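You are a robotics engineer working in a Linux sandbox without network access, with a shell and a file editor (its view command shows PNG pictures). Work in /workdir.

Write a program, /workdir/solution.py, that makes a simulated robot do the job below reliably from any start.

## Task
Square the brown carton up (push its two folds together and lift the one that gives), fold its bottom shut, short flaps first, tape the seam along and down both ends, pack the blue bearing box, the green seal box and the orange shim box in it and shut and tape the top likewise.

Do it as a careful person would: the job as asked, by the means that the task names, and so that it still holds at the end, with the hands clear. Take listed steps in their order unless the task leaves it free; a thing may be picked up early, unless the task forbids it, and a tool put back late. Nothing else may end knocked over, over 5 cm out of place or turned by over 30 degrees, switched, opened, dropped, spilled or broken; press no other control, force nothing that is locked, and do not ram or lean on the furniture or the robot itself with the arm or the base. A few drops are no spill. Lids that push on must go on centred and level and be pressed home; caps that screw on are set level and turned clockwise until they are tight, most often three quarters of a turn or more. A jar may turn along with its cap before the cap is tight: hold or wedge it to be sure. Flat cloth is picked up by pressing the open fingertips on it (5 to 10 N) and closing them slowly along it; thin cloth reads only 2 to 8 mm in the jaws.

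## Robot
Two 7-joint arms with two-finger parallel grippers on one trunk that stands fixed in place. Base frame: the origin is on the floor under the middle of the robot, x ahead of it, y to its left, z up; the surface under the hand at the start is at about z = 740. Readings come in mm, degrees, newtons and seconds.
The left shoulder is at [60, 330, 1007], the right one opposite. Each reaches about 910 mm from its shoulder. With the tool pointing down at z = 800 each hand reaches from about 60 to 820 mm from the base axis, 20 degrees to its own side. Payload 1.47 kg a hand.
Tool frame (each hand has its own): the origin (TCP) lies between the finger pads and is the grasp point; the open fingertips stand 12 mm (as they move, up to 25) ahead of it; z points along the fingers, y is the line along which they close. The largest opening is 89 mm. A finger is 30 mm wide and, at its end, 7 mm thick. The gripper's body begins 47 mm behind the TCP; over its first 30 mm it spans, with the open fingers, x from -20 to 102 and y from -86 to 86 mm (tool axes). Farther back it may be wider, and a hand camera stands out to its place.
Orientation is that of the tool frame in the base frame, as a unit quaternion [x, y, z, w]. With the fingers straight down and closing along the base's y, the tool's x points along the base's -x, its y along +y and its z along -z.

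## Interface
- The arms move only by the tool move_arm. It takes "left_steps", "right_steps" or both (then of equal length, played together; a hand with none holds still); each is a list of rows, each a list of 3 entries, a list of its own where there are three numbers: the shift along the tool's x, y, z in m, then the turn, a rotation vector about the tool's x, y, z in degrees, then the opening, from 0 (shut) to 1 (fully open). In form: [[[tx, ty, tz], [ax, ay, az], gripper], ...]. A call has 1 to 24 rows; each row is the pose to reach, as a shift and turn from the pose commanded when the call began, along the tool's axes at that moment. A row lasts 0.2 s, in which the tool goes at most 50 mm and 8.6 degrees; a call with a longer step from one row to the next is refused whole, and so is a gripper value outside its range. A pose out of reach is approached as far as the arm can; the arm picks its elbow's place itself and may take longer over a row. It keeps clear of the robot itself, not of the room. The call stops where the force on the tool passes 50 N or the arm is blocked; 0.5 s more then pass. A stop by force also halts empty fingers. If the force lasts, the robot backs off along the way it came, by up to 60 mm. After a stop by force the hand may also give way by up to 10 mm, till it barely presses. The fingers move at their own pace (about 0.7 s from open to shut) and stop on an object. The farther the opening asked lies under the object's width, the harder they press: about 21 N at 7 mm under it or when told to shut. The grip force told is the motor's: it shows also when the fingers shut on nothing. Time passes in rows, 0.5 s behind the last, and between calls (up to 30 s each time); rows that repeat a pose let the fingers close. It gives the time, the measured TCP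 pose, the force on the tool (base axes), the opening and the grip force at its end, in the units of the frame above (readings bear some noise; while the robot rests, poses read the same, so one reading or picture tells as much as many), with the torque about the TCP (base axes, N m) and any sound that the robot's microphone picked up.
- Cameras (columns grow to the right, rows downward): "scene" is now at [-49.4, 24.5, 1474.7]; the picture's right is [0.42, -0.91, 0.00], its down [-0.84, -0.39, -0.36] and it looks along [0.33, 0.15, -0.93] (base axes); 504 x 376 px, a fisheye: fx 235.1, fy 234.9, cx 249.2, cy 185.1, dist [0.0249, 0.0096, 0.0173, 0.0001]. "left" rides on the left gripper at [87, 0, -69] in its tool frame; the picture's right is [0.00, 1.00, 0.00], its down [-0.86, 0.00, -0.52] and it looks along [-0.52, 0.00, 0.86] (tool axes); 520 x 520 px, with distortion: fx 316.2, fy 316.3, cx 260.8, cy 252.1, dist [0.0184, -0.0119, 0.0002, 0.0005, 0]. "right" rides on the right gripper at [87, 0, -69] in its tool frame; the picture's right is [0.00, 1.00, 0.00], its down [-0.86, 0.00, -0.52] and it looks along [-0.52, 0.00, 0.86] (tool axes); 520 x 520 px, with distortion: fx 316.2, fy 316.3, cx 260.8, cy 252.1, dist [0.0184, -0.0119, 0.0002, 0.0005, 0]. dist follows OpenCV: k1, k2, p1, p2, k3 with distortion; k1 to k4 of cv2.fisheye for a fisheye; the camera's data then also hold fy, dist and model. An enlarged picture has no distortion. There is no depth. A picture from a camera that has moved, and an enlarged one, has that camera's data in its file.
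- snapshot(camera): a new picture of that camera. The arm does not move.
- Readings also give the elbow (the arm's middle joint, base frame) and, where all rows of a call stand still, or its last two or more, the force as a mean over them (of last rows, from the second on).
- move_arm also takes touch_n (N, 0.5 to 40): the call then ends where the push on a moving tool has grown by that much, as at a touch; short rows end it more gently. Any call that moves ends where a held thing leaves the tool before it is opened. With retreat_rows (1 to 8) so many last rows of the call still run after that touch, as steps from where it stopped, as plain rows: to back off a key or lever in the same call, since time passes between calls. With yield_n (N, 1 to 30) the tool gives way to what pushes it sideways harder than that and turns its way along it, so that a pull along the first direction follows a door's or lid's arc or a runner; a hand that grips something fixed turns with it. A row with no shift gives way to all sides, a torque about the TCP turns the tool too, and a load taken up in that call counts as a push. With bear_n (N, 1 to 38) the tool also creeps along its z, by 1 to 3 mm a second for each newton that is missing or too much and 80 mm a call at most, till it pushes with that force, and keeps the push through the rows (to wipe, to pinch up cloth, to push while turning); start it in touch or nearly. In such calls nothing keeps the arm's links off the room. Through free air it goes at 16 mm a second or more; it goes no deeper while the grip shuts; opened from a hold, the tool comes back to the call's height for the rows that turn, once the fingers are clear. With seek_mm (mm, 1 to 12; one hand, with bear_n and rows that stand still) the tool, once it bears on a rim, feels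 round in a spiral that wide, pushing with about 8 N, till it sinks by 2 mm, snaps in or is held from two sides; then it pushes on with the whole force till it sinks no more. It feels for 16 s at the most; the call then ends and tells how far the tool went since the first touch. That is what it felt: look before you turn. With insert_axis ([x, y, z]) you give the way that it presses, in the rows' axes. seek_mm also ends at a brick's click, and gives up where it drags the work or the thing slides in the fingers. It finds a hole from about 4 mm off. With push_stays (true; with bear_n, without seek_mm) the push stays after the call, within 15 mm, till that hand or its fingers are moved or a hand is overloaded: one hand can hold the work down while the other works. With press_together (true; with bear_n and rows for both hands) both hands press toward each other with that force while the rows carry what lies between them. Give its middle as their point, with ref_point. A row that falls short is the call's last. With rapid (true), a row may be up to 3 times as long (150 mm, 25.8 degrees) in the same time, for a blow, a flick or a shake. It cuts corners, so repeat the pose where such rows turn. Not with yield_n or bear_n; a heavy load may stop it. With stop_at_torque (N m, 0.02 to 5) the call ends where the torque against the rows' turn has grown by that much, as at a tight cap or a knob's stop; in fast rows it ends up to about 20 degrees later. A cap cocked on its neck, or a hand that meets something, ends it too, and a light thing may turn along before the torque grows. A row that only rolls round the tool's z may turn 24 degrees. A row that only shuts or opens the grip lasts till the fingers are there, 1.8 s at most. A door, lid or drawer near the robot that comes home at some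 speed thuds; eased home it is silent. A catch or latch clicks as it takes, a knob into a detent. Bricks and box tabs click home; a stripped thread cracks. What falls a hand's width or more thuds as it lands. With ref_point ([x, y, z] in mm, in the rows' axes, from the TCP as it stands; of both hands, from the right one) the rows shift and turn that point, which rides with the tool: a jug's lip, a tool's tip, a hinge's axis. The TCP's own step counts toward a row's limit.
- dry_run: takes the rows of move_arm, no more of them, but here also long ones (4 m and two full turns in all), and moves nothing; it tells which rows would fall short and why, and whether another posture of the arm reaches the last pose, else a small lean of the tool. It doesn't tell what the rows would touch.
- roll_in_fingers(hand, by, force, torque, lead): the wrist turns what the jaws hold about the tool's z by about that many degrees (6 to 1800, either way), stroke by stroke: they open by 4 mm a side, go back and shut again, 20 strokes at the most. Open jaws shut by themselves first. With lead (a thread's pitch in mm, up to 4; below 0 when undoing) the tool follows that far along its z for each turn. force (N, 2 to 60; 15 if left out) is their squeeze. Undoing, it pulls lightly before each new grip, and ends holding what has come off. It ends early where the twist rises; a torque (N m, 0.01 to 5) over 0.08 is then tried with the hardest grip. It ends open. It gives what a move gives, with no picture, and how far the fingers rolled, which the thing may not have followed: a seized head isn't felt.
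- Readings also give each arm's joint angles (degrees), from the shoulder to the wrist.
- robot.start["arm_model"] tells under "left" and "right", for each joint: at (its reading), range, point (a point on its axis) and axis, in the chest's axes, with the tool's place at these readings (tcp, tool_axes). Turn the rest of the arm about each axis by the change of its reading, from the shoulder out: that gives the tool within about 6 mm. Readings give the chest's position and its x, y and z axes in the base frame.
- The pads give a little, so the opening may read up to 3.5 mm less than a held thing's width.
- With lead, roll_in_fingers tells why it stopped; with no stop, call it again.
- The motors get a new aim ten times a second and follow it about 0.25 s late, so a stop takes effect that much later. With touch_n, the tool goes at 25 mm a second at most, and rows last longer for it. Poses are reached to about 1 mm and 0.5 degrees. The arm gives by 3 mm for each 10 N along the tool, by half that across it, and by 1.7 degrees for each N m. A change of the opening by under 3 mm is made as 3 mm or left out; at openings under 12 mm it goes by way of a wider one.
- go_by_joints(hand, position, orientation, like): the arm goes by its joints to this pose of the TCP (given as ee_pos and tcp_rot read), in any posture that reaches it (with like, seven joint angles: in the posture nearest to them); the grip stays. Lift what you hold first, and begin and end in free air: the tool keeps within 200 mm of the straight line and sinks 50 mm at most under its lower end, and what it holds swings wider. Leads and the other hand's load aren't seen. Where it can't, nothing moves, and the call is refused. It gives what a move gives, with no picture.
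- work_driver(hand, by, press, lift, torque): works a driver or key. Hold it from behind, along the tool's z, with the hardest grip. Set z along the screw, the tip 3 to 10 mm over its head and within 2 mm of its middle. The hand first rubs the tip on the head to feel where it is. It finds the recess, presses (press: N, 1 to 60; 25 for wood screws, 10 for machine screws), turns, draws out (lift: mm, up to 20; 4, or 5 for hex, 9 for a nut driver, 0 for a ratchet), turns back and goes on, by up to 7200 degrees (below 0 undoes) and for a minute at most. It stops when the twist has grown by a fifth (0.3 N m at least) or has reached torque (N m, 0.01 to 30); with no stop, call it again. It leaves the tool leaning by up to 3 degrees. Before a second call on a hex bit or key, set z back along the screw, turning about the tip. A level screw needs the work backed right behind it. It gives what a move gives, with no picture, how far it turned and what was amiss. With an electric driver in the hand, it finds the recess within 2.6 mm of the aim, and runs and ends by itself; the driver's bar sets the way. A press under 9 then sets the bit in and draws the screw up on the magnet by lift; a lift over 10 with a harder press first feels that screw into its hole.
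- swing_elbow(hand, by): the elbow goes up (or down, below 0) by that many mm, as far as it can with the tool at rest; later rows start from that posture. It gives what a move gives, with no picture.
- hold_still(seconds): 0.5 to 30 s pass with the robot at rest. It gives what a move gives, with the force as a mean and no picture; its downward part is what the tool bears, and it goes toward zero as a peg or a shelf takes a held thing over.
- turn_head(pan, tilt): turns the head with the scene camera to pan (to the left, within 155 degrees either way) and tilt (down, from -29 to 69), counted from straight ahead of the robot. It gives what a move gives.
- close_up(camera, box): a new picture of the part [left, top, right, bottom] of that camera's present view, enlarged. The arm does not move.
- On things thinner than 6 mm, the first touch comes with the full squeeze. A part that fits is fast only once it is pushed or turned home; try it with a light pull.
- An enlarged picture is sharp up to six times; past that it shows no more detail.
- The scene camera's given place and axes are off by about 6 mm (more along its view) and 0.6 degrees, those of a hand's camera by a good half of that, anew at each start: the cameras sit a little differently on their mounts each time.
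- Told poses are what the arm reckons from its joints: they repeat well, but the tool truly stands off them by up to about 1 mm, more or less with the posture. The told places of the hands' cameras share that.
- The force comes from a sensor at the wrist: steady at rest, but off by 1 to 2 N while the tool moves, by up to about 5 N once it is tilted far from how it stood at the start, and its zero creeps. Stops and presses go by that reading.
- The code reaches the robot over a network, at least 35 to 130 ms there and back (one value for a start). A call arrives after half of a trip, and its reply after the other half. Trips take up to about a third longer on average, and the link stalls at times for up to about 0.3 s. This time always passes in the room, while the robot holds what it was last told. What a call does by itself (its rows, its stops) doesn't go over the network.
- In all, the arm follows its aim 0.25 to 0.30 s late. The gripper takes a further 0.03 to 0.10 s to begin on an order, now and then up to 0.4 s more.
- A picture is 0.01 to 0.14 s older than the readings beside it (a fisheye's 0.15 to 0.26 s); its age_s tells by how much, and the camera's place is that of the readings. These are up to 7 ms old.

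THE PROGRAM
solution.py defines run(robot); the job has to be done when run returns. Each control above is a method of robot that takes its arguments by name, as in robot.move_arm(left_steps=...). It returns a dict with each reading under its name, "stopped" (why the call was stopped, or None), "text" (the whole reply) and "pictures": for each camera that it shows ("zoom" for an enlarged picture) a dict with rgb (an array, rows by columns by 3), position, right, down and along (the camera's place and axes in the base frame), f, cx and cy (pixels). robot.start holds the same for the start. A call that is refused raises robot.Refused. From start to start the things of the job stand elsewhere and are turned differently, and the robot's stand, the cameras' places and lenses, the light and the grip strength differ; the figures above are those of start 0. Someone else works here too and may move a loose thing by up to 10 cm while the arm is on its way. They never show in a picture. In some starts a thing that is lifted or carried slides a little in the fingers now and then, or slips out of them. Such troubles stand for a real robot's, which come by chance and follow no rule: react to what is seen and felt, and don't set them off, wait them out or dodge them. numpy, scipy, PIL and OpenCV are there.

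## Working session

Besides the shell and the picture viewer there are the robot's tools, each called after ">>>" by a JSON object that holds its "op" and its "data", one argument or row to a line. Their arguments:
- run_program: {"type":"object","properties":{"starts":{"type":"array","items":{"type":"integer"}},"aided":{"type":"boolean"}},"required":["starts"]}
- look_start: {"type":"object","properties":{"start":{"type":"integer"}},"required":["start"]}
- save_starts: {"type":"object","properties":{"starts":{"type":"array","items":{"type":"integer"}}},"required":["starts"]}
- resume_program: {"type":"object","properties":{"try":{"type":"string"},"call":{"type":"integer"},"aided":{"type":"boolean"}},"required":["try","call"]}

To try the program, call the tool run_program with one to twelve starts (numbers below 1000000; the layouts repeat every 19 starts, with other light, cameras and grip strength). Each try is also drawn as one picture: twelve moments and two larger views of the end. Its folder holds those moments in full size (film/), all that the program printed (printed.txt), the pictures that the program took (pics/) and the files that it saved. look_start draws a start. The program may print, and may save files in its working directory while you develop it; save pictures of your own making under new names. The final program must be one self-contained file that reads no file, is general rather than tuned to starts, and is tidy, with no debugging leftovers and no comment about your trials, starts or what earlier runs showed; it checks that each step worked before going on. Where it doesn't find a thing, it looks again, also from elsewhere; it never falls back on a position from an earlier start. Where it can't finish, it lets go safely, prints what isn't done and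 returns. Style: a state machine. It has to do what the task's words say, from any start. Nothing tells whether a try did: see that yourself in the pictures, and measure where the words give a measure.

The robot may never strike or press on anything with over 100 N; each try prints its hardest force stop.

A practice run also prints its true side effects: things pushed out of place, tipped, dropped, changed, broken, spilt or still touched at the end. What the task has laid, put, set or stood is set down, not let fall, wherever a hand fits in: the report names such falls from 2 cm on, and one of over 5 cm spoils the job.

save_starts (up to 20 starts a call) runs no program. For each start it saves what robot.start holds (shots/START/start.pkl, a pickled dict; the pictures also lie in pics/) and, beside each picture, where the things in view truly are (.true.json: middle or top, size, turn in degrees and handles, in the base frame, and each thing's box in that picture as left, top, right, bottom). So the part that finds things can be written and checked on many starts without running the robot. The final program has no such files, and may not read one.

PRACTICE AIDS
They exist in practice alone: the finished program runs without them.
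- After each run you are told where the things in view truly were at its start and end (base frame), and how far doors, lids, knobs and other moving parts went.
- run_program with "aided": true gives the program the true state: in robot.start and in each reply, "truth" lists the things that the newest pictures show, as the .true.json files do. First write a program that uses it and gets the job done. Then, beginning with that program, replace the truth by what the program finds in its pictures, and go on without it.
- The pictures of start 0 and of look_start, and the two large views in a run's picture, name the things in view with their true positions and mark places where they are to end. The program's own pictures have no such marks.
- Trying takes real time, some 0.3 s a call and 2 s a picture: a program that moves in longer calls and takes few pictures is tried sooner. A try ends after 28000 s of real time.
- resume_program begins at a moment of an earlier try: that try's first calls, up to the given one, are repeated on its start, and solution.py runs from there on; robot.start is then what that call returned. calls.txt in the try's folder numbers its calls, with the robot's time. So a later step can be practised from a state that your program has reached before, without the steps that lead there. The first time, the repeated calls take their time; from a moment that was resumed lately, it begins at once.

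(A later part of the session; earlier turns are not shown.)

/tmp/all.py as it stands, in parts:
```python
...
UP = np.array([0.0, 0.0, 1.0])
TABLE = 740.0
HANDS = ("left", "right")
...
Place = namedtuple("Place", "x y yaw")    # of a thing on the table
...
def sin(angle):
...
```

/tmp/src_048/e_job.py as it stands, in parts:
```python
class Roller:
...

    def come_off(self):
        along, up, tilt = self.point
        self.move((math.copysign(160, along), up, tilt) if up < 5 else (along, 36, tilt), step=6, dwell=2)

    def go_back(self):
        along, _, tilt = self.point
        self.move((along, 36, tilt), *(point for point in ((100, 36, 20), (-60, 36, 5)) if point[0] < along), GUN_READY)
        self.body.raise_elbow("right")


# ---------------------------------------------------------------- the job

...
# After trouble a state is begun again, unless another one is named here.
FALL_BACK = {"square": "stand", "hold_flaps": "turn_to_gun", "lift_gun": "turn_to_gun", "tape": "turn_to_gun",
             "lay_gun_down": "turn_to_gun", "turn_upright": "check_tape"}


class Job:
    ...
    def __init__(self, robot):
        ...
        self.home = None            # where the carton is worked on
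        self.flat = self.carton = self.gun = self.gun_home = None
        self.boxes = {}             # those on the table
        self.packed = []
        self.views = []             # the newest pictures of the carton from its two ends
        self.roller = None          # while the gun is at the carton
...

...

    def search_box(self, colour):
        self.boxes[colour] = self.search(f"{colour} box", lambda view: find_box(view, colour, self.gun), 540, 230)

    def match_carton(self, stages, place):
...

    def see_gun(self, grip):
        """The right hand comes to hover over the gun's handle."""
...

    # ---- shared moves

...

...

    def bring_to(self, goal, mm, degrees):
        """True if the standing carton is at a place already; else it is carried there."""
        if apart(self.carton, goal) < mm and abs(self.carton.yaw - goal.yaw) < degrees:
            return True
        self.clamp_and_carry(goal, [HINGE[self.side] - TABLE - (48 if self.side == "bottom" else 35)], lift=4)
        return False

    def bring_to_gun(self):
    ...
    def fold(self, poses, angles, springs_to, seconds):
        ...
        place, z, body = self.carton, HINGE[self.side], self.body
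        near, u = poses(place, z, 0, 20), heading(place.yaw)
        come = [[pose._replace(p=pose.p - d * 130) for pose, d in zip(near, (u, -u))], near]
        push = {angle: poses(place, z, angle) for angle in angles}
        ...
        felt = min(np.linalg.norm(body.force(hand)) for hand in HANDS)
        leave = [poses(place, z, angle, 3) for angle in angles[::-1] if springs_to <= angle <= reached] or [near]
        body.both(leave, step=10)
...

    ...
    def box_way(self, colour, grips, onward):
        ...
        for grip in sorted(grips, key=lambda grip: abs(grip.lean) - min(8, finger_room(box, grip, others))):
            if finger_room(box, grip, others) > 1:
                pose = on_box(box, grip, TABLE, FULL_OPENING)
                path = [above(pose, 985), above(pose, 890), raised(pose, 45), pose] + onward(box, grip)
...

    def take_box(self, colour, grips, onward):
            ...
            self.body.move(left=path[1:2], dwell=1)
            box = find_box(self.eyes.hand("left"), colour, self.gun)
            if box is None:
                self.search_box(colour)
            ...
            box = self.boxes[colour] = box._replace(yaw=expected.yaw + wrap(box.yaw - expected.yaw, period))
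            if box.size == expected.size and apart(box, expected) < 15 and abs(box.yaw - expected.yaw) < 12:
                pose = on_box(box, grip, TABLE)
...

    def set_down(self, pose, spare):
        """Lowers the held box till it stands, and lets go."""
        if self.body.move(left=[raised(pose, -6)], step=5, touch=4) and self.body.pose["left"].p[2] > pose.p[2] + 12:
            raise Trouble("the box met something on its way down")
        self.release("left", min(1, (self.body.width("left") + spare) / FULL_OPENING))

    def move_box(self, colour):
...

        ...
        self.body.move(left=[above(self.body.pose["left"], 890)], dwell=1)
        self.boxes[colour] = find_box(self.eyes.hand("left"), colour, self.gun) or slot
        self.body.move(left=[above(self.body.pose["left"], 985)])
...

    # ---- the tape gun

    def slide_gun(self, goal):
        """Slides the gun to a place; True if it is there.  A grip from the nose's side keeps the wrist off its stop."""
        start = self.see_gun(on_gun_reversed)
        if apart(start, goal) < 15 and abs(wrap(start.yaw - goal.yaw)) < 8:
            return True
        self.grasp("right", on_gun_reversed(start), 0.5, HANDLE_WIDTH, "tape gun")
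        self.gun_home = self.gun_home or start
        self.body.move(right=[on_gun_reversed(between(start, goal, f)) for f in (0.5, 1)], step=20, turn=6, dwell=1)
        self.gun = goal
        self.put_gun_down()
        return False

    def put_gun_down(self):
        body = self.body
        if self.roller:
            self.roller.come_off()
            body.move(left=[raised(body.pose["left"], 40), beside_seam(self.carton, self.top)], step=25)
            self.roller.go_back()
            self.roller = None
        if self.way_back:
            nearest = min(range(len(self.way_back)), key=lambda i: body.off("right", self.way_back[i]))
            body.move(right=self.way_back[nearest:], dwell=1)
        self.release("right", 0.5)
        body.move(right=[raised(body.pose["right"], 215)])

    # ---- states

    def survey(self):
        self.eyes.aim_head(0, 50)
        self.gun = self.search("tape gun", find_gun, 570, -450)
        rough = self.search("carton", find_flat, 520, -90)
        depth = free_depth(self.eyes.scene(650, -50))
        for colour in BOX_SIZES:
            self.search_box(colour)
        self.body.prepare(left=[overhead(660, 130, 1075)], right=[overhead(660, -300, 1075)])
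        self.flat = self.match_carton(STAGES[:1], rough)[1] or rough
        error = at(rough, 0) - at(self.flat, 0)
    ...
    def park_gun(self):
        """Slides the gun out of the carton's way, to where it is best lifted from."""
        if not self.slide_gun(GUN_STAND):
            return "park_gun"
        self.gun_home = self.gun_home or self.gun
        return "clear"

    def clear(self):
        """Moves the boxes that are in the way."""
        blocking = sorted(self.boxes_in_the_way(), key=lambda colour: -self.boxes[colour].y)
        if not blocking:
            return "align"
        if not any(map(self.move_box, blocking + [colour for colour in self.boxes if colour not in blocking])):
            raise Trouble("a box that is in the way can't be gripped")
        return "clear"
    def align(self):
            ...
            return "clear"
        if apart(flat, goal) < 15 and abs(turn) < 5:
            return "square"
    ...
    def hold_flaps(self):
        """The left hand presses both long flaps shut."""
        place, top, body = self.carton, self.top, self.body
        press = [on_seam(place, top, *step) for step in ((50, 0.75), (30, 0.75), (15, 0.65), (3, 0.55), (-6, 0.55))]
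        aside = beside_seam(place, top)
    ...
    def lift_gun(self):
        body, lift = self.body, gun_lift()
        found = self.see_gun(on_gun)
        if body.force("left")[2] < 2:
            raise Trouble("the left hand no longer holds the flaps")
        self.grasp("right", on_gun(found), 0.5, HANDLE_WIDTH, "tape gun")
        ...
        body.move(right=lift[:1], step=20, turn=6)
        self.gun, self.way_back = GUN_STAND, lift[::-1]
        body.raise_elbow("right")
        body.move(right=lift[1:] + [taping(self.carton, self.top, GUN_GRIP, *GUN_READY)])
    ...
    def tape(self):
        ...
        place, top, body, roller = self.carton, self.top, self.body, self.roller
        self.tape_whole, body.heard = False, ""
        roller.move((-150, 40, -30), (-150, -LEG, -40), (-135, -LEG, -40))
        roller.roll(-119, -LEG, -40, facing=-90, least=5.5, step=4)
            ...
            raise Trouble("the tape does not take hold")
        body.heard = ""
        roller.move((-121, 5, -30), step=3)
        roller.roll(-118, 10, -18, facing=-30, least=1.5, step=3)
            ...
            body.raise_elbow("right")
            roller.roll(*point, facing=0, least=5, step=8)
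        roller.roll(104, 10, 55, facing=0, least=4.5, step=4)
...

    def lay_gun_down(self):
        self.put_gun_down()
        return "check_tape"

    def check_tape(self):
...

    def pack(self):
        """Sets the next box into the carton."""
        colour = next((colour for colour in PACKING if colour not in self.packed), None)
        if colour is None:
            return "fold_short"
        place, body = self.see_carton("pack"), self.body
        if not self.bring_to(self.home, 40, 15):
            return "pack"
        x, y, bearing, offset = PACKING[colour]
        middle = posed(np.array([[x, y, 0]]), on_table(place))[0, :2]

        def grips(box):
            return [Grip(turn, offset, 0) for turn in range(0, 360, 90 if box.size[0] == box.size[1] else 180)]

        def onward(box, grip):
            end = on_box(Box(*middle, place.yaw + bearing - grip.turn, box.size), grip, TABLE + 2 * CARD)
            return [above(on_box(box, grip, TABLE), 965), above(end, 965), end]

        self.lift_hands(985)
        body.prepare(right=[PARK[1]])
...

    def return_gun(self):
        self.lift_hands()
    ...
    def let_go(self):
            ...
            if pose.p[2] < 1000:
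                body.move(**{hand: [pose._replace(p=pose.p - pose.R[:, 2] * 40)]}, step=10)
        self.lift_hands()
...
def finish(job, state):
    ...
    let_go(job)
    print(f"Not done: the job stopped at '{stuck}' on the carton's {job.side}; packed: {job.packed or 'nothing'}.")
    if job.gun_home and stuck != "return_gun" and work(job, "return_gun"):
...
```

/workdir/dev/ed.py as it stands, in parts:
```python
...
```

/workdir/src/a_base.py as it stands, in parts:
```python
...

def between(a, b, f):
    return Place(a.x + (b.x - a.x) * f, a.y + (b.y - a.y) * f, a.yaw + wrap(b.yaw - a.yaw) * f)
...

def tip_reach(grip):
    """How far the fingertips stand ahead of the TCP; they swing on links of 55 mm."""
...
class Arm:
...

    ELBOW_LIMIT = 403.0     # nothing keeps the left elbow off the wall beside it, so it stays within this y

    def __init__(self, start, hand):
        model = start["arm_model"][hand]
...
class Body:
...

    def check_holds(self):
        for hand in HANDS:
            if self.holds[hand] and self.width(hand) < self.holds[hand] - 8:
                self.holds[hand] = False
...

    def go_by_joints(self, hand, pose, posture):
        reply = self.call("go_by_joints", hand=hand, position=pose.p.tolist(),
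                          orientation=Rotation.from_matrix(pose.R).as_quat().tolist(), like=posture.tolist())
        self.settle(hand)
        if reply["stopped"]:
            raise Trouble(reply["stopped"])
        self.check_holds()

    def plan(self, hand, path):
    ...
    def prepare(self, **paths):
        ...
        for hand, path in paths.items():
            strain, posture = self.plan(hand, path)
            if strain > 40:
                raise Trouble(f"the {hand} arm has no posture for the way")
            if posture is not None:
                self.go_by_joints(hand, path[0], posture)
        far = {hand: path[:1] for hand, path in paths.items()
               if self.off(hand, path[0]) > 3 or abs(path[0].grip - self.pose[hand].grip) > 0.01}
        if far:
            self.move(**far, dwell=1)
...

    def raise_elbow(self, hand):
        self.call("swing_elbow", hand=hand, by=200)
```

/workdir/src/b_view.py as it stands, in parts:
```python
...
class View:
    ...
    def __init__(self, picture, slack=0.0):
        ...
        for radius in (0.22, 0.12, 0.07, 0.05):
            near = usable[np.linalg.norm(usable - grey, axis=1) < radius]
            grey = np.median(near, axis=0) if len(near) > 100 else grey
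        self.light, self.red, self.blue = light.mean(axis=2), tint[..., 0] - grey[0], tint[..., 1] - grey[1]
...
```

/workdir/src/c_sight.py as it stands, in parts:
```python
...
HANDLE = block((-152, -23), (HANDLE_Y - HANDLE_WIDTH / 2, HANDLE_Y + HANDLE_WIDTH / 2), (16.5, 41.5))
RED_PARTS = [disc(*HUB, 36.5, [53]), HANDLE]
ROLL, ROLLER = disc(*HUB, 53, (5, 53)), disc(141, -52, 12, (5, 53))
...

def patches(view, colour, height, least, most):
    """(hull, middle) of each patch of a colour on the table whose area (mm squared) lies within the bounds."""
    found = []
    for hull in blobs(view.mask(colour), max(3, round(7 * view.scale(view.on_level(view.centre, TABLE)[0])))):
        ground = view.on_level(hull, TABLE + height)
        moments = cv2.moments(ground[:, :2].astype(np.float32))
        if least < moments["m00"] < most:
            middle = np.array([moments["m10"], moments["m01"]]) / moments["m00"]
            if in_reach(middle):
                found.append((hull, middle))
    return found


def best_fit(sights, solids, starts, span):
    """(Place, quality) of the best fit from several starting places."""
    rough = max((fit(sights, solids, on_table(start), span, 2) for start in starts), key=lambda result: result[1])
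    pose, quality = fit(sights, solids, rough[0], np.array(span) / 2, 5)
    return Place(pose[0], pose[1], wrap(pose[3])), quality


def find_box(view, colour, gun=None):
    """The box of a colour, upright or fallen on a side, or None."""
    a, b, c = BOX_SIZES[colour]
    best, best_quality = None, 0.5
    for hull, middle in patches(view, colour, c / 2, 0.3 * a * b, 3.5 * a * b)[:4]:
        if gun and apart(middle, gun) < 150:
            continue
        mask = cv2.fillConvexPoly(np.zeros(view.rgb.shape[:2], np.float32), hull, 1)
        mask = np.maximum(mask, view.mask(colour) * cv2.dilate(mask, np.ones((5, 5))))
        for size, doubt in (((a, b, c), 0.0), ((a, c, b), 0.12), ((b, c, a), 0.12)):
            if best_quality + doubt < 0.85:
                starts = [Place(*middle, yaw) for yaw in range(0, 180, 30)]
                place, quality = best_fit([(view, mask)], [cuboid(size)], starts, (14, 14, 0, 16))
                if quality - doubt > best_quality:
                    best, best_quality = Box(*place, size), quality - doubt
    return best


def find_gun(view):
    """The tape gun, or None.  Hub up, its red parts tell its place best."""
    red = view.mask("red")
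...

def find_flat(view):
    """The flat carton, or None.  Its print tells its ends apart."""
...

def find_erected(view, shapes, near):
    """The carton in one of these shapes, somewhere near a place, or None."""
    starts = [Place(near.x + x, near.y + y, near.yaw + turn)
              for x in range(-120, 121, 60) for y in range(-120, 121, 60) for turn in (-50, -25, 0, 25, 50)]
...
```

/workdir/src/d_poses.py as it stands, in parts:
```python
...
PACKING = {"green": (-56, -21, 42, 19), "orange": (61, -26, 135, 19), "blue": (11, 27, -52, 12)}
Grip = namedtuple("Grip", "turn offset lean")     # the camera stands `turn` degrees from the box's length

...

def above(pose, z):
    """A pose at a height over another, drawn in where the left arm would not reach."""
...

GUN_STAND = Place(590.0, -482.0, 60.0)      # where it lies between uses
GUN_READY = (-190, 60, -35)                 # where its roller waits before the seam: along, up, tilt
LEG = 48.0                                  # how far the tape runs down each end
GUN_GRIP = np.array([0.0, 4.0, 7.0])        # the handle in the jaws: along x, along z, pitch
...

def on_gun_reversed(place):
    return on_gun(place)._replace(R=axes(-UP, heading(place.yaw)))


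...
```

```bash
cd /workdir && python3 - <<'E'
exec(open('dev/ed.py').read())
# ---- sight
s=open('src/c_sight.py').read()
a=s.index('def patches(view'); b=s.index('def find_flat(view):')
s=s[:a]+'''def patches(view, colour, height, least, most):
    """(hull, middle) of each patch of a colour on the table whose area (mm squared) lies within the bounds."""
    found = []
    for hull in blobs(view.mask(colour), max(3, round(7 * view.scale(view.on_level(view.centre, TABLE)[0])))):
        ground = view.on_level(hull, TABLE + height)
        moments = cv2.moments(ground[:, :2].astype(np.float32))
        if least < moments["m00"] < most:
            middle = np.array([moments["m10"], moments["m01"]]) / moments["m00"]
            if in_reach(middle):
                found.append((hull, middle))
    return found


def best_fit(sights, solids, starts, span):
    """(Place, quality) of the best fit from several starting places."""
    rough = max((fit(sights, solids, on_table(start), span, 2) for start in starts), key=lambda result: result[1])
    pose, quality = fit(sights, solids, rough[0], np.array(span) / 2, 5)
    return Place(pose[0], pose[1], wrap(pose[3])), quality


def find_box(view, colour, where, least=0.5):
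    """The box of a colour, upright or fallen on a side, at a point for which where(point) holds; or None."""
    a, b, c = BOX_SIZES[colour]
    best, best_quality = None, least
    for hull, middle in [patch for patch in patches(view, colour, c / 2, 0.3 * a * b, 3.5 * a * b) if where(patch[1])]:
        mask = cv2.fillConvexPoly(np.zeros(view.rgb.shape[:2], np.float32), hull, 1)
        mask = np.maximum(mask, view.mask(colour) * cv2.dilate(mask, np.ones((5, 5))))
        for size, doubt in (((a, b, c), 0.0), ((a, c, b), 0.12), ((b, c, a), 0.12)):
            if best_quality + doubt < 0.85:
                starts = [Place(*middle, yaw) for yaw in range(0, 180, 30)]
                place, quality = best_fit([(view, mask)], [cuboid(size)], starts, (14, 14, 0, 16))
                if quality - doubt > best_quality:
                    best, best_quality = Box(*place, size), quality - doubt
    return best


def find_gun(view, likely=HUB_UP):
    """The tape gun, or None.  Hub up, its red parts tell its place best; else its roll has to tell how it lies."""
    def best(rest, mask, solids, anchor):
        solids, anchor = [resting(solid, rest) for solid in solids], resting(anchor.mean(axis=0), rest)
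        starts = [Place(*(middle - rotation(UP, yaw)[:2] @ anchor), yaw)
                  for _, middle in patches(view, "red", anchor[2], 600, 12000)[:3] for yaw in range(0, 360, 12)]
        starts = [start for start in starts if view.shows(view.project(posed(solids[0].mean(axis=0), on_table(start))))]
        if not starts:
            return 0.0, None
        place, quality = best_fit([(view, mask)], solids, starts, (15, 15, 0, 8))
        return quality, Gun(*place, rest)

    quality, gun = best(HUB_UP, view.mask("red"), RED_PARTS, RED_PARTS[1])
    if quality > 0.6:
        return gun
    whole, view.slack = np.maximum(view.mask("red"), view.mask("amber")), 5
    shown = {HUB_UP: [HANDLE, ROLL], HUB_DOWN: [np.minimum(HANDLE, (-45, 0, 99)), ROLL[ROLL[:, 1] > 22]]}
    fits = [(quality, gun)] + [best(rest, whole, shown.get(rest, WHOLE_GUN), HANDLE) for rest in RESTS]
    quality, gun = max(fits, key=lambda fit: fit[0] + 0.08 * bool(fit[1] and fit[1].rest is likely))
    return gun if quality > 0.4 else None


'''+s[b:]
s=s.replace("RED_PARTS = [disc(*HUB, 36.5, [53]), HANDLE]","RED_PARTS = [HANDLE, disc(*HUB, 36.5, [53])]")
open('src/c_sight.py','w').write(s)

# ---- base
sub('a','''    def check_holds(self):
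        for hand in HANDS:
            if self.holds[hand] and self.width(hand) < self.holds[hand] - 8:''','''    def check_holds(self):
        for hand in HANDS:
            if self.holds[hand] and self.width(hand) < self.holds[hand] - 5:''')
sub('a','''    def go_by_joints(self, hand, pose, posture):
        reply = self.call("go_by_joints", hand=hand, position=pose.p.tolist(),
                          orientation=Rotation.from_matrix(pose.R).as_quat().tolist(), like=posture.tolist())
        self.settle(hand)
        if reply["stopped"]:
            raise Trouble(reply["stopped"])
        self.check_holds()
''','''    def go_by_joints(self, hand, posture, pose=None, splits=2):
        """Goes to a posture, or to a pose in about that posture.  A way that is refused is tried in halves."""
        p, R = (pose or self.arms[hand].forward(posture))[:2]
        try:
            reply = self.call("go_by_joints", hand=hand, position=p.tolist(), like=posture.tolist(),
                              orientation=Rotation.from_matrix(R).as_quat().tolist())
        except Trouble:
            if not splits:
                raise
            self.go_by_joints(hand, (self.joints(hand) + posture) / 2, None, splits - 1)
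            return self.go_by_joints(hand, posture, pose, splits - 1)
        self.settle(hand)
        if reply["stopped"]:
            raise Trouble(reply["stopped"])
        self.check_holds()

    def swivel(self, hand, posture):
        """Brings the elbow round to where it is in a posture, with the tool at rest."""
        if abs(self.joints(hand)[2] - posture[2]) > 12:
            self.go_by_joints(hand, posture, self.pose[hand])

    def unwind(self, hand):
        """Gets out of any posture: the arm goes up first, then the wrist turns the fingers down."""
        self.go_by_joints(hand, np.r_[Arm.PLAIN[:4], self.joints(hand)[4:]])
        self.go_by_joints(hand, Arm.PLAIN)
''')
sub('a','''            strain, posture = self.plan(hand, path)
            if strain > 40:
                raise Trouble(f"the {hand} arm has no posture for the way")
            if posture is not None:
                self.go_by_joints(hand, path[0], posture)''','''            strain, posture = self.plan(hand, path)
            if strain > 40 and np.abs(self.joints(hand) - Arm.PLAIN).max() > 10:
                self.unwind(hand)
                strain, posture = self.plan(hand, path)
            if strain > 40:
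                raise Trouble(f"the {hand} arm has no posture for the way")
            if posture is not None:
                self.go_by_joints(hand, posture, path[0])''')
sub('a','''
    def raise_elbow(self, hand):
        self.call("swing_elbow", hand=hand, by=200)
''','')
sub('a','''    ELBOW_LIMIT = 403.0     # nothing keeps the left elbow off the wall beside it, so it stays within this y
''','''    ELBOW_LIMIT = 403.0     # nothing keeps the left elbow off the wall beside it, so it stays within this y
    PLAIN = np.array([0.0, -17, 0, 105, 0, 88, 0])      # the hand high before its shoulder, pointing down
''')

# ---- poses
sub('d','''GUN_STAND = Place(590.0, -482.0, 60.0)      # where it lies between uses
GUN_READY = (-190, 60, -35)                 # where its roller waits before the seam: along, up, tilt
''','''GUN_STAND = Gun(590.0, -482.0, 60.0, HUB_UP)        # where it lies between uses
GUN_READY = (-190, 60, -35)                         # where its roller waits before the seam: along, up, tilt
READY_POSTURE = np.array([-4.0, 25, -20, 117, -62, -70, 74])    # from this one the elbow stays up all along the seam
''')
sub('d','''def on_gun_reversed(place):
    return on_gun(place)._replace(R=axes(-UP, heading(place.yaw)))
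''','''def on_fallen_gun(gun, tipped=0):
    """The hand on the handle of a gun that does not lie hub up, and then tipped with it over its edge."""
    nose, turn = heading(gun.yaw), rotation(heading(gun.yaw), tipped)
    handle = posed(resting(np.array([[gun.rest.grip, HANDLE_Y, GUN_MIDDLE]]), gun.rest), on_table(gun))[0]
    handle[2] = max(handle[2], TABLE + 27) + GUN_GRIP[1]
    edge = at(gun, TABLE) + heading(gun.yaw + 90) * gun.rest.edge
    return Pose(edge + turn @ (handle - edge), turn @ axes(-UP, -nose), 0)


def sliding(start, goal):
    """The hand's way with the gun along the table: first off, then round.  It grips so as to spare the wrist."""
    guns = [Gun(*between(start, goal, f)[:2], between(start, goal, f * f).yaw, start.rest) for f in np.linspace(0, 1, 5)]
    if start.rest is not HUB_UP:
        return [on_fallen_gun(gun) for gun in guns]
    if wrap(start.yaw - GUN_STAND.yaw) > 45:
        return [on_gun(gun) for gun in guns]
    return [on_gun(gun)._replace(R=axes(-UP, heading(gun.yaw))) for gun in guns]


def tipping(gun, turn):
    """The hand's way with a fallen gun: to a free place, turning it there, and over its edge."""
    goal = gun._replace(x=GUN_STAND.x - 50, y=GUN_STAND.y + 20, yaw=gun.yaw + turn)
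    return sliding(gun, goal) + [on_fallen_gun(goal, gun.rest.tip * f) for f in (0.25, 0.5, 0.75, 1)]


def hovering(pose):
    """From high over a grip on the gun, where the camera sees it, down to that grip."""
    pose = pose._replace(grip=1)
    return [raised(pose._replace(p=pose.p + pose.R[:, 0] * 45), 210), raised(pose, 60), pose]
''')
sub('d','''    def come_off(self):
        along, up, tilt = self.point
        self.move((math.copysign(160, along), up, tilt) if up < 5 else (along, 36, tilt), step=6, dwell=2)

    def go_back(self):
        along, _, tilt = self.point
        self.move((along, 36, tilt), *(point for point in ((100, 36, 20), (-60, 36, 5)) if point[0] < along), GUN_READY)
        self.body.raise_elbow("right")
''','''    def come_off(self, **options):
        along, up, tilt = self.point
        self.move((math.copysign(160, along), up, tilt) if up < 5 else (along, 36, tilt), step=8, **options)

    def go_back(self):
        along, _, tilt = self.point
        self.move((along, 36, tilt), *(point for point in ((100, 36, 20), (-60, 36, 5)) if point[0] < along), GUN_READY)
        self.body.swivel("right", READY_POSTURE)
''')
sub('d','''    def come_off(self, **options):
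        along, up, tilt = self.point
        self.move((math.copysign(160, along), up, tilt) if up < 5 else (along, 36, tilt), step=8, **options)
''','''    def come_off(self):
        along, up, tilt = self.point
        self.move((math.copysign(160, along), up, tilt) if up < 5 else (along, 36, tilt), step=8)
''')
sub('d','''def above(pose, z):''','''def hand_room(box, grip, carton):
    """The room that the gripper's body and its camera have beside the standing carton."""
    middle = at(box, 0) + heading(box.yaw + grip.turn) * (grip.offset + 41 + 100 * sin(grip.lean))
    return gap(Box(*middle[:2], box.yaw + grip.turn, (122 + abs(grip.lean), 160)), Box(*carton, (LENGTH, WIDTH)))


def packing_places(colour, size, carton, inside):
    """(the box in the carton, the camera toward its yaw; whether that place is free): as planned, or mirrored."""
    x, y, bearing, offset = PACKING[colour]
    boxes = [Box(*posed(np.array([x * i, y * j, 0]), on_table(carton))[0, :2],
                 carton.yaw + j * (bearing if i > 0 else 180 - bearing), size) for j in (1, -1) for i in (1, -1)]
    rooms = [min([0, finger_room(box, Grip(0, offset, 0), inside) + 5] + [gap(box, other) + 1 for other in inside])
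             for box in boxes]
    return [(boxes[i], rooms[i] == 0) for i in np.argsort(np.negative(rooms), kind="stable")]


def above(pose, z):''')
sub('d','''FALL_BACK = {"square": "stand", "hold_flaps": "turn_to_gun", "lift_gun": "turn_to_gun", "tape": "turn_to_gun",
             "lay_gun_down": "turn_to_gun", "turn_upright": "check_tape"}
''' if 0 else 'Grip = namedtuple("Grip"','Grip = namedtuple("Grip"')

# ---- job
sub('e','''FALL_BACK = {"square": "stand", "hold_flaps": "turn_to_gun", "lift_gun": "turn_to_gun", "tape": "turn_to_gun",
             "lay_gun_down": "turn_to_gun", "turn_upright": "check_tape"}
''','''FALL_BACK = {"clear": "find_boxes", "square": "stand", "hold_flaps": "turn_to_gun", "lift_gun": "park_gun",
             "tape": "park_gun", "lay_gun_down": "park_gun", "turn_upright": "check_tape"}
''')
sub('e','''        self.boxes = {}             # those on the table
        self.packed = []
''','''        self.boxes = {}             # those on the table
        self.packed = {}            # those seen in the carton
''')
sub('e','''    def search_box(self, colour):
        self.boxes[colour] = self.search(f"{colour} box", lambda view: find_box(view, colour, self.gun), 540, 230)
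''','''    def box_on_table(self, view, colour):
        return find_box(view, colour, lambda point: apart(point, self.gun) > 150)

    def search_box(self, colour):
        self.boxes[colour] = self.search(f"{colour} box", lambda view: self.box_on_table(view, colour), 540, 230)

    def see_packed(self):
        """Looks into the carton from above."""
        self.lift_hands(985)
        self.body.prepare(right=[PARK[1]], left=[overhead(self.carton.x, self.carton.y, 1000)])
        view, floor = self.eyes.hand("left", slack=2), Box(*self.carton, (LENGTH, WIDTH))
        for colour in BOX_SIZES:
            box = find_box(view, colour, lambda point: gap(Box(*point, 0, (0, 0)), floor) < 0, least=0.25)
            if box:
                self.packed[colour] = box
                self.boxes.pop(colour, None)
''')
s=open('src/e_job.py').read()
a=s.index('    def see_gun(self, grip):'); b=s.index('    # ---- shared moves')
s=s[:a]+'''    def see_gun(self, way):
        """The right hand comes to hover over the gun, ready for way(gun), a list of poses from the grip on."""
        for _ in range(4):
            if self.gun_lost:
                self.gun, self.gun_lost = self.search("tape gun", find_gun, *self.gun[:2]), False
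            expected = self.gun
            self.body.prepare(right=hovering(way(expected)[0]) + way(expected))
            found = find_gun(self.eyes.hand("right"), expected.rest)
            self.gun, self.gun_lost = found or expected, found is None
            if found and found.rest is expected.rest and apart(found, expected) < 25 > abs(wrap(found.yaw - expected.yaw)):
                return found
        raise Trouble("the tape gun does not stay where it is seen")

'''+s[b:]
a=s.index('    def slide_gun(self, goal):'); b=s.index('    # ---- states')
s=s[:a]+'''    def slide_gun(self, goal):
        """True if the gun lies at a place already; else it is slid there, or first tipped over if it has fallen."""
        def way(gun):
            if gun.rest is HUB_UP:
                return sliding(gun, goal)
            ways = [tipping(gun, turn) for turn in (0, -30, 30, -60, 60, -90, 90)]
            return next((way for way in ways if body.plan("right", hovering(way[0]) + way)[0] < 10), ways[0])

        body = self.body
        start = self.see_gun(way)
        if start.rest is HUB_UP and apart(start, goal) < 15 and abs(wrap(start.yaw - goal.yaw)) < 8:
            return True
        path = way(start)
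        self.grasp("right", path[0], 0.6, HANDLE_WIDTH + 2, "tape gun")
        self.gun_home = self.gun_home or start
        self.gun, self.gun_lost = goal, True
        body.move(right=path[1:], step=20, turn=6, dwell=1)
        self.put_gun_down()
        self.gun_lost = start.rest is not HUB_UP
        return False

    def put_gun_down(self):
        body = self.body
        if self.roller:
            self.roller.come_off()
            body.move(left=[raised(body.pose["left"], 40), beside_seam(self.carton, self.top)])
            self.roller.go_back()
            self.roller = None
        if self.way_back:
            nearest = min(range(len(self.way_back)), key=lambda i: body.off("right", self.way_back[i]))
            body.move(right=self.way_back[nearest:], dwell=1)
        self.release("right", 0.5)
        clear = backed(body.pose["right"], 60)
        body.move(right=[clear, raised(clear, 155)])

'''+s[b:]
a=s.index('    def pack(self):'); b=s.index('    def return_gun(self):')
s=s[:a]+'''    def pack(self):
        """Sets the next box into the carton."""
        self.see_carton("pack")
        if not self.bring_to(self.home, 40, 15):
            return "pack"
        self.see_packed()
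        colour = next((colour for colour in PACKING if colour not in self.packed), None)
        if colour is None:
            return "fold_short"
        for goal, free in packing_places(colour, self.boxes[colour].size, self.carton, self.packed.values()):
            if self.pack_box(colour, goal, free):
                return "pack"
        if not self.move_box(colour):
            self.clamp_and_carry(self.home._replace(y=self.home.y - 100), [HINGE["top"] - TABLE - 35], lift=4)
            if not self.move_box(colour):
                raise Trouble(f"the {colour} box can't be gripped")
        return "pack"

'''+s[b:]
a=s.index('    # ---- the tape gun')
s=s[:a]+'''    def pack_box(self, colour, goal, free):
        """Sets a box at a place in the carton, or on what lies there; False if it can't be gripped for that."""
        def grips(box):
            return [Grip(turn, PACKING[colour][3], 0) for turn in range(0, 360, 90 if box.size[0] == box.size[1] else 180)]

        def onward(box, grip):
            end = on_box(Box(goal.x, goal.y, goal.yaw - grip.turn, box.size), grip, TABLE + 2 * CARD)
            return [above(on_box(box, grip, TABLE), 965), above(end, 965), end]

        grip = self.take_box(colour, grips, onward)
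        if grip is None:
            return False
        path = onward(self.boxes[colour], grip)
        self.body.move(left=path[:-1], step=30, dwell=1)
        self.way_back = [path[1]] + self.way_back
        self.set_down(path[-1], 8, early=12 if free else 45)
        self.body.move(left=[above(self.body.pose["left"], 985)], step=20)
        return True

'''+s[a:]
open('src/e_job.py','w').write(s)
sub('e','''    def set_down(self, pose, spare):
        """Lowers the held box till it stands, and lets go."""
        if self.body.move(left=[raised(pose, -6)], step=5, touch=4) and self.body.pose["left"].p[2] > pose.p[2] + 12:
            raise Trouble("the box met something on its way down")
''','''    def set_down(self, pose, spare, early=12):
        """Lowers the held box till it stands, which it may do so many mm early, and lets go."""
        self.body.move(left=[raised(pose, -6)], step=5, touch=4)
        if self.body.pose["left"].p[2] > pose.p[2] + early:
            raise Trouble("the box met something on its way down")
''')
sub('e','''            box = find_box(self.eyes.hand("left"), colour, self.gun)
''','''            box = self.box_on_table(self.eyes.hand("left"), colour)
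''')
sub('e','''find_box(self.eyes.hand("left"), colour, self.gun) or slot''','''self.box_on_table(self.eyes.hand("left"), colour) or slot''')
sub('e','''            if finger_room(box, grip, others) > 1:
''','''            if finger_room(box, grip, others) > 1 and not (self.carton and hand_room(box, grip, self.carton) < 0):
''')
sub('e','''        self.flat = self.carton = self.gun = self.gun_home = None
''','''        self.flat = self.carton = self.gun = self.gun_home = None
        self.gun_lost = False       # whether it has to be searched for
''')
sub('e','''        if not self.slide_gun(GUN_STAND):
            return "park_gun"
        self.gun_home = self.gun_home or self.gun
        return "clear"
''','''        if not self.slide_gun(GUN_STAND):
            return "park_gun"
        self.gun_home = self.gun_home or self.gun
        if self.carton is None:
            return "clear"
        return "check_tape" if self.tape_whole else "turn_to_gun"

    def find_boxes(self):
        for colour in BOX_SIZES:
            self.search_box(colour)
        return "clear"
''')
sub('e','''        place, top, body = self.carton, self.top, self.body
        press = [on_seam''','''        place, top, body, self.tape_whole = self.carton, self.top, self.body, False
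        press = [on_seam''')
sub('e','''        self.tape_whole, body.heard = False, ""
''','''        body.heard = ""
''')
sub('e','''        found = self.see_gun(on_gun)
        if body.force("left")[2] < 2:
''','''        found = self.see_gun(lambda gun: [on_gun(gun)] + lift)
        if found.rest is not HUB_UP or apart(found, GUN_STAND) > 40 or abs(wrap(found.yaw - GUN_STAND.yaw)) > 20:
            raise Trouble("the tape gun has left its stand")
        if body.force("left")[2] < 2:
''')
sub('e','''        body.raise_elbow("right")
        body.move(right=lift[1:] + [taping(self.carton, self.top, GUN_GRIP, *GUN_READY)])
        body.raise_elbow("right")
''','''        body.call("swing_elbow", hand="right", by=200)
        body.move(right=lift[1:] + [taping(self.carton, self.top, GUN_GRIP, *GUN_READY)])
        body.swivel("right", READY_POSTURE)
''')
sub('e','''            body.raise_elbow("right")
            roller.roll(*point, facing=0, least=5, step=8)''','''            roller.roll(*point, facing=0, least=5, step=8)''')
sub('e','''        self.gun, self.way_back = GUN_STAND, lift[::-1]
''','''        self.gun, self.gun_lost, self.way_back = GUN_STAND, True, lift[::-1]
''')
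sub('e','''    def lay_gun_down(self):
        self.put_gun_down()
''','''    def lay_gun_down(self):
        self.put_gun_down()
        self.gun_lost = False
''')
sub('e','''body.move(**{hand: [pose._replace(p=pose.p - pose.R[:, 2] * 40)]}, step=10)''','''body.move(**{hand: [backed(pose, 40)]}, step=10)''')
sub('e','''packed: {job.packed or 'nothing'}''','''packed: {list(job.packed) or 'nothing'}''')
sub('a','''def tip_reach(grip):''','''def backed(pose, by):
    return pose._replace(p=pose.p - pose.R[:, 2] * by)


def tip_reach(grip):''')
E
python3 /tmp/g3.py | tr '\n' ' ' | sed 's/   */ | /g'; grep -n "Place(\*v)\|boxes" dev/wrap.py | cut -c1-150
```

```text
 | 0 3 _zoom (3, 14, -1, -4) 2.3s | 0 3 right (3, 6, -7, 1) 0.7s | 3 2 _zoom (0, 29, -21, -17) 3.7s | 3 2 right (2, -3, 0, -1) 3.1s | 4 2 _zoom (2, -13, 7, -1) 3.7s | 4 2 right (2, 0, -2, 1) 3.3s | 5 2 _zoom (2, 8, 2, -2) 4.2s | 5 2 right (2, 0, -2, 0) 3.6s | 8 2 _zoom (2, 4, -1, -1) 4.0s | 8 2 right (2, 0, -1, 0) 3.6s | 6 0 _zoom (0, 0, -12, -2) 0.4s | 6 0 right (0, 1, 0, 0) 0.7s | 2 0 _zoom (0, 3, 0, 0) 0.4s | 2 0 right (0, 0, -1, 0) 0.8s | 10 0 _zoom (0, 16, -14, 0) 0.4s | 10 0 right (0, -1, 0, 0) 0.8s | 9 1 _zoom (1, 0, -2, 1) 3.7s | 9 1 right (1, 2, 2, 0) 5.8s 66:        for k,v in st.items(): setattr(job,k,{a:Box(*b) for a,b in v.items()} if k=='boxes' else Place(*v) if isinstance(v,tuple) and len(v)==3 elsTraceback (most recent call last):
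  File "<stdin>", line 166, in <module>
  File "<string>", line 3, in sub
AssertionError: ('/workdir/src/d_poses.py', '    def come_off(self):\n        along, up, tilt = self.point\n        self.move((math.copysign(160, along), up, tilt) if up < 5 else (along, 36, tilt), step=6, dwell=2)\n\n    def go_back(self):\n        along, _, tilt = self.point\n        self.move((along, 36, tilt), *(point for point in ((100, 36, 20), (-60, 36, 5)) if point[0] < along), GUN_READY)\n        self.body.raise_elbow("right")\n', 0)
```

```bash
cd /workdir && cat > /tmp/ed2.py <<'E'
exec(open('dev/ed.py').read())
sub('e','''(along, 36, tilt), step=6, dwell=2)''','''(along, 36, tilt), step=8)''')
sub('e','''GUN_READY)
        self.body.raise_elbow("right")
''','''GUN_READY)
        self.body.swivel("right", READY_POSTURE)
''')
sub('d','''def above(pose, z):''','''def hand_room(box, grip, carton):
    """The room that the gripper's body and its camera have beside the standing carton."""
    middle = at(box, 0) + heading(box.yaw + grip.turn) * (grip.offset + 41 + 100 * sin(grip.lean))
    return gap(Box(*middle[:2], box.yaw + grip.turn, (122 + abs(grip.lean), 160)), Box(*carton, (LENGTH, WIDTH)))


def packing_places(colour, size, carton, inside):
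    """(the box in the carton, the camera toward its yaw; whether that place is free): as planned, or mirrored."""
    x, y, bearing, offset = PACKING[colour]
    boxes = [Box(*posed(np.array([[x * i, y * j, 0]]), on_table(carton))[0, :2],
                 carton.yaw + j * (bearing if i > 0 else 180 - bearing), size) for j in (1, -1) for i in (1, -1)]
    rooms = [min([0, finger_room(box, Grip(0, offset, 0), inside) + 5] + [gap(box, other) + 1 for other in inside])
             for box in boxes]
    return [(boxes[i], rooms[i] == 0) for i in np.argsort(np.negative(rooms), kind="stable")]


def above(pose, z):''')
sub('e','''FALL_BACK = {"square": "stand", "hold_flaps": "turn_to_gun", "lift_gun": "turn_to_gun", "tape": "turn_to_gun",
             "lay_gun_down": "turn_to_gun", "turn_upright": "check_tape"}
''','''FALL_BACK = {"clear": "find_boxes", "square": "stand", "hold_flaps": "turn_to_gun", "lift_gun": "park_gun",
             "tape": "park_gun", "lay_gun_down": "park_gun", "turn_upright": "check_tape"}
''')
sub('e','''        self.packed = []
''','''        self.packed = {}            # those seen in the carton
''')
sub('e','''    def search_box(self, colour):
        self.boxes[colour] = self.search(f"{colour} box", lambda view: find_box(view, colour, self.gun), 540, 230)
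''','''    def box_on_table(self, view, colour):
        return find_box(view, colour, lambda point: apart(point, self.gun) > 150)

    def search_box(self, colour):
        self.boxes[colour] = self.search(f"{colour} box", lambda view: self.box_on_table(view, colour), 540, 230)

    def see_packed(self):
        """Looks into the carton from above."""
        self.lift_hands(985)
        self.body.prepare(right=[PARK[1]], left=[overhead(self.carton.x, self.carton.y, 1000)])
        view, floor = self.eyes.hand("left", slack=2), Box(*self.carton, (LENGTH, WIDTH))
        for colour in BOX_SIZES:
            box = find_box(view, colour, lambda point: gap(Box(*point, 0, (0, 0)), floor) < 0, least=0.25)
            if box:
                self.packed[colour] = box
                self.boxes.pop(colour, None)
''')
s=open('src/e_job.py').read()
a=s.index('    def see_gun(self, grip):'); b=s.index('    # ---- shared moves')
s=s[:a]+'''    def see_gun(self, way):
        """The right hand comes to hover over the gun, ready for way(gun), a list of poses from the grip on."""
        for _ in range(4):
            if self.gun_lost:
                self.gun, self.gun_lost = self.search("tape gun", find_gun, *self.gun[:2]), False
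            expected, path = self.gun, way(self.gun)
            self.body.prepare(right=hovering(path[0]) + path)
            found = find_gun(self.eyes.hand("right"), expected.rest)
            self.gun, self.gun_lost = found or expected, found is None
            if found and found.rest is expected.rest and near(found, expected, 25, 25):
                return found
        raise Trouble("the tape gun does not stay where it is seen")

'''+s[b:]
a=s.index('    def slide_gun(self, goal):'); b=s.index('    # ---- states')
s=s[:a]+'''    def slide_gun(self, goal):
        """True if the gun lies at a place already; else it is slid there, or first tipped over if it has fallen."""
        def way(gun):
            if gun.rest is HUB_UP:
                return sliding(gun, goal)
            ways = [tipping(gun, turn) for turn in (0, -30, 30, -60, 60, -90, 90)]
            return next((way for way in ways if self.body.plan("right", hovering(way[0]) + way)[0] < 10), ways[0])

        start = self.see_gun(way)
        if start.rest is HUB_UP and near(start, goal, 15, 8):
            return True
        path = way(start)
        self.grasp("right", path[0], 0.6, HANDLE_WIDTH + 2, "tape gun")
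        self.gun_home = self.gun_home or start
        self.gun, self.gun_lost = goal, True
        self.body.move(right=path[1:], step=20, turn=6, dwell=1)
        self.put_gun_down()
        self.gun_lost = start.rest is not HUB_UP
        return False

    def put_gun_down(self):
        body = self.body
        if self.roller:
            self.roller.come_off()
            body.move(left=[raised(body.pose["left"], 40), beside_seam(self.carton, self.top)])
            self.roller.go_back()
            self.roller = None
        if self.way_back:
            nearest = min(range(len(self.way_back)), key=lambda i: body.off("right", self.way_back[i]))
            body.move(right=self.way_back[nearest:], dwell=1)
        self.release("right", 0.5)
        clear = backed(body.pose["right"], 60)
        body.move(right=[clear, raised(clear, 155)])

'''+s[b:]
a=s.index('    def pack(self):'); b=s.index('    def return_gun(self):')
s=s[:a]+'''    def pack(self):
        """Sets the next box into the carton."""
        self.see_carton("pack")
        if not self.bring_to(self.home, 40, 15):
            return "pack"
        self.see_packed()
        colour = next((colour for colour in PACKING if colour not in self.packed), None)
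        if colour is None:
            return "fold_short"
        for goal, free in packing_places(colour, self.boxes[colour].size, self.carton, self.packed.values()):
            if self.pack_box(colour, goal, free):
                return "pack"
        if not self.move_box(colour):
            self.carry(self.home._replace(y=self.home.y - 100))
            if not self.move_box(colour):
                raise Trouble(f"the {colour} box can't be gripped")
        return "pack"

'''+s[b:]
a=s.index('    # ---- the tape gun')
s=s[:a]+'''    def pack_box(self, colour, goal, free):
        """Sets a box at a place in the carton, or on what lies there; False if it can't be gripped for that."""
        def grips(box):
            step = 90 if box.size[0] == box.size[1] else 180
            return [Grip(turn, PACKING[colour][3], 0) for turn in range(0, 360, step)]

        def onward(box, grip):
            end = on_box(Box(goal.x, goal.y, goal.yaw - grip.turn, box.size), grip, TABLE + 2 * CARD)
            return [above(on_box(box, grip, TABLE), 965), above(end, 965), end]

        grip = self.take_box(colour, grips, onward)
        if grip is None:
            return False
        path = onward(self.boxes[colour], grip)
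        self.body.move(left=path[:-1], step=30, dwell=1)
        self.way_back = [path[1]] + self.way_back
        self.set_down(path[-1], 8, early=12 if free else 45)
        self.body.move(left=[above(self.body.pose["left"], 985)], step=20)
        return True

'''+s[a:]
open('src/e_job.py','w').write(s)
sub('e','''    def bring_to(self, goal, mm, degrees):
        """True if the standing carton is at a place already; else it is carried there."""
        if apart(self.carton, goal) < mm and abs(self.carton.yaw - goal.yaw) < degrees:
            return True
        self.clamp_and_carry(goal, [HINGE[self.side] - TABLE - (48 if self.side == "bottom" else 35)], lift=4)
        return False
''','''    def carry(self, goal):
        self.clamp_and_carry(goal, [HINGE[self.side] - TABLE - (48 if self.side == "bottom" else 35)], lift=4)

    def bring_to(self, goal, mm, degrees):
        """True if the standing carton is at a place already; else it is carried there."""
        if near(self.carton, goal, mm, degrees):
            return True
        self.carry(goal)
        return False
''')
sub('a','''def between(a, b, f):''','''def near(a, b, mm, degrees):
    return apart(a, b) < mm and abs(wrap(a.yaw - b.yaw)) < degrees


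def between(a, b, f):''')
sub('e','''        near, u = poses(place, z, 0, 20), heading(place.yaw)
        come = [[pose._replace(p=pose.p - d * 130) for pose, d in zip(near, (u, -u))], near]''','''        close, u = poses(place, z, 0, 20), heading(place.yaw)
        come = [[pose._replace(p=pose.p - d * 130) for pose, d in zip(close, (u, -u))], close]''')
sub('e','''reached] or [near]''','''reached] or [close]''')
sub('b','''            near = usable[np.linalg.norm(usable - grey, axis=1) < radius]
            grey = np.median(near, axis=0) if len(near) > 100 else grey''','''            alike = usable[np.linalg.norm(usable - grey, axis=1) < radius]
            grey = np.median(alike, axis=0) if len(alike) > 100 else grey''')
sub('c','''def find_erected(view, shapes, near):
    """The carton in one of these shapes, somewhere near a place, or None."""
    starts = [Place(near.x + x, near.y + y, near.yaw + turn)''','''def find_erected(view, shapes, last):
    """The carton in one of these shapes, somewhere near its last place, or None."""
    starts = [Place(last.x + x, last.y + y, last.yaw + turn)''')
sub('e','''apart(box, expected) < 15 and abs(box.yaw - expected.yaw) < 12''','''near(box, expected, 15, 12)''')
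sub('e','''        if apart(flat, goal) < 15 and abs(turn) < 5:''','''        if near(flat, goal, 15, 5):''')
sub('e','''    def set_down(self, pose, spare):
        """Lowers the held box till it stands, and lets go."""
        if self.body.move(left=[raised(pose, -6)], step=5, touch=4) and self.body.pose["left"].p[2] > pose.p[2] + 12:
''','''    def set_down(self, pose, spare, early=12):
        """Lowers the held box till it stands, which it may do so many mm early, and lets go."""
        self.body.move(left=[raised(pose, -6)], step=5, touch=4)
        if self.body.pose["left"].p[2] > pose.p[2] + early:
''')
sub('e','''            box = find_box(self.eyes.hand("left"), colour, self.gun)
''','''            box = self.box_on_table(self.eyes.hand("left"), colour)
''')
sub('e','''find_box(self.eyes.hand("left"), colour, self.gun) or slot''','''self.box_on_table(self.eyes.hand("left"), colour) or slot''')
sub('e','''            if finger_room(box, grip, others) > 1:
''','''            if finger_room(box, grip, others) > 1 and not (self.carton and hand_room(box, grip, self.carton) < 0):
''')
sub('e','''        self.flat = self.carton = self.gun = self.gun_home = None
''','''        self.flat = self.carton = self.gun = self.gun_home = None
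        self.gun_lost = False       # whether it has to be searched for
''')
sub('e','''        self.gun_home = self.gun_home or self.gun
        return "clear"
''','''        self.gun_home = self.gun_home or self.gun
        if self.carton is None:
            return "clear"
        return "check_tape" if self.tape_whole else "turn_to_gun"

    def find_boxes(self):
        for colour in BOX_SIZES:
            self.search_box(colour)
        return "clear"
''')
sub('e','''        place, top, body = self.carton, self.top, self.body
        press = [on_seam''','''        place, top, body, self.tape_whole = self.carton, self.top, self.body, False
        press = [on_seam''')
sub('e','''        self.tape_whole, body.heard = False, ""
''','''        body.heard = ""
''')
sub('e','''        found = self.see_gun(on_gun)
''','''        found = self.see_gun(lambda gun: [on_gun(gun)] + lift)
        if found.rest is not HUB_UP or not near(found, GUN_STAND, 40, 20):
            raise Trouble("the tape gun has left its stand")
''')
sub('e','''        body.raise_elbow("right")
        body.move(right=lift[1:] + [taping(self.carton, self.top, GUN_GRIP, *GUN_READY)])
        body.raise_elbow("right")
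''','''        body.call("swing_elbow", hand="right", by=200)
        body.move(right=lift[1:] + [taping(self.carton, self.top, GUN_GRIP, *GUN_READY)])
        body.swivel("right", READY_POSTURE)
''')
sub('e','''            body.raise_elbow("right")
            roller.roll(*point, facing=0, least=5, step=8)''','''            roller.roll(*point, facing=0, least=5, step=8)''')
sub('e','''        self.gun, self.way_back = GUN_STAND, lift[::-1]
''','''        self.gun, self.gun_lost, self.way_back = GUN_STAND, True, lift[::-1]
''')
sub('e','''    def lay_gun_down(self):
        self.put_gun_down()
''','''    def lay_gun_down(self):
        self.put_gun_down()
        self.gun_lost = False
''')
sub('e','''body.move(**{hand: [pose._replace(p=pose.p - pose.R[:, 2] * 40)]}, step=10)''','''body.move(**{hand: [backed(pose, 40)]}, step=10)''')
sub('e','''packed: {job.packed or 'nothing'}''','''packed: {list(job.packed) or 'nothing'}''')
sub('a','''def tip_reach(grip):''','''def backed(pose, by):
    return pose._replace(p=pose.p - pose.R[:, 2] * by)


def tip_reach(grip):''')
E
python3 /tmp/ed2.py && python3 dev/build.py final && grep -n "on_gun_reversed\|raise_elbow\|\bnear\b" src/*.py | cut -c1-140
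```

```text
src/a_base.py:59:def near(a, b, mm, degrees):
src/c_sight.py:141:    """The carton in one of these shapes, somewhere near its last place, or None."""
src/e_job.py:166:            if found and found.rest is expected.rest and near(found, expected, 25, 25):
src/e_job.py:225:        if near(self.carton, goal, mm, degrees):
src/e_job.py:305:            if box.size == expected.size and near(box, expected, 15, 12):
src/e_job.py:372:        if start.rest is HUB_UP and near(start, goal, 15, 8):
src/e_job.py:446:        if near(flat, goal, 15, 5):
src/e_job.py:540:        if found.rest is not HUB_UP or not near(found, GUN_STAND, 40, 20):
```

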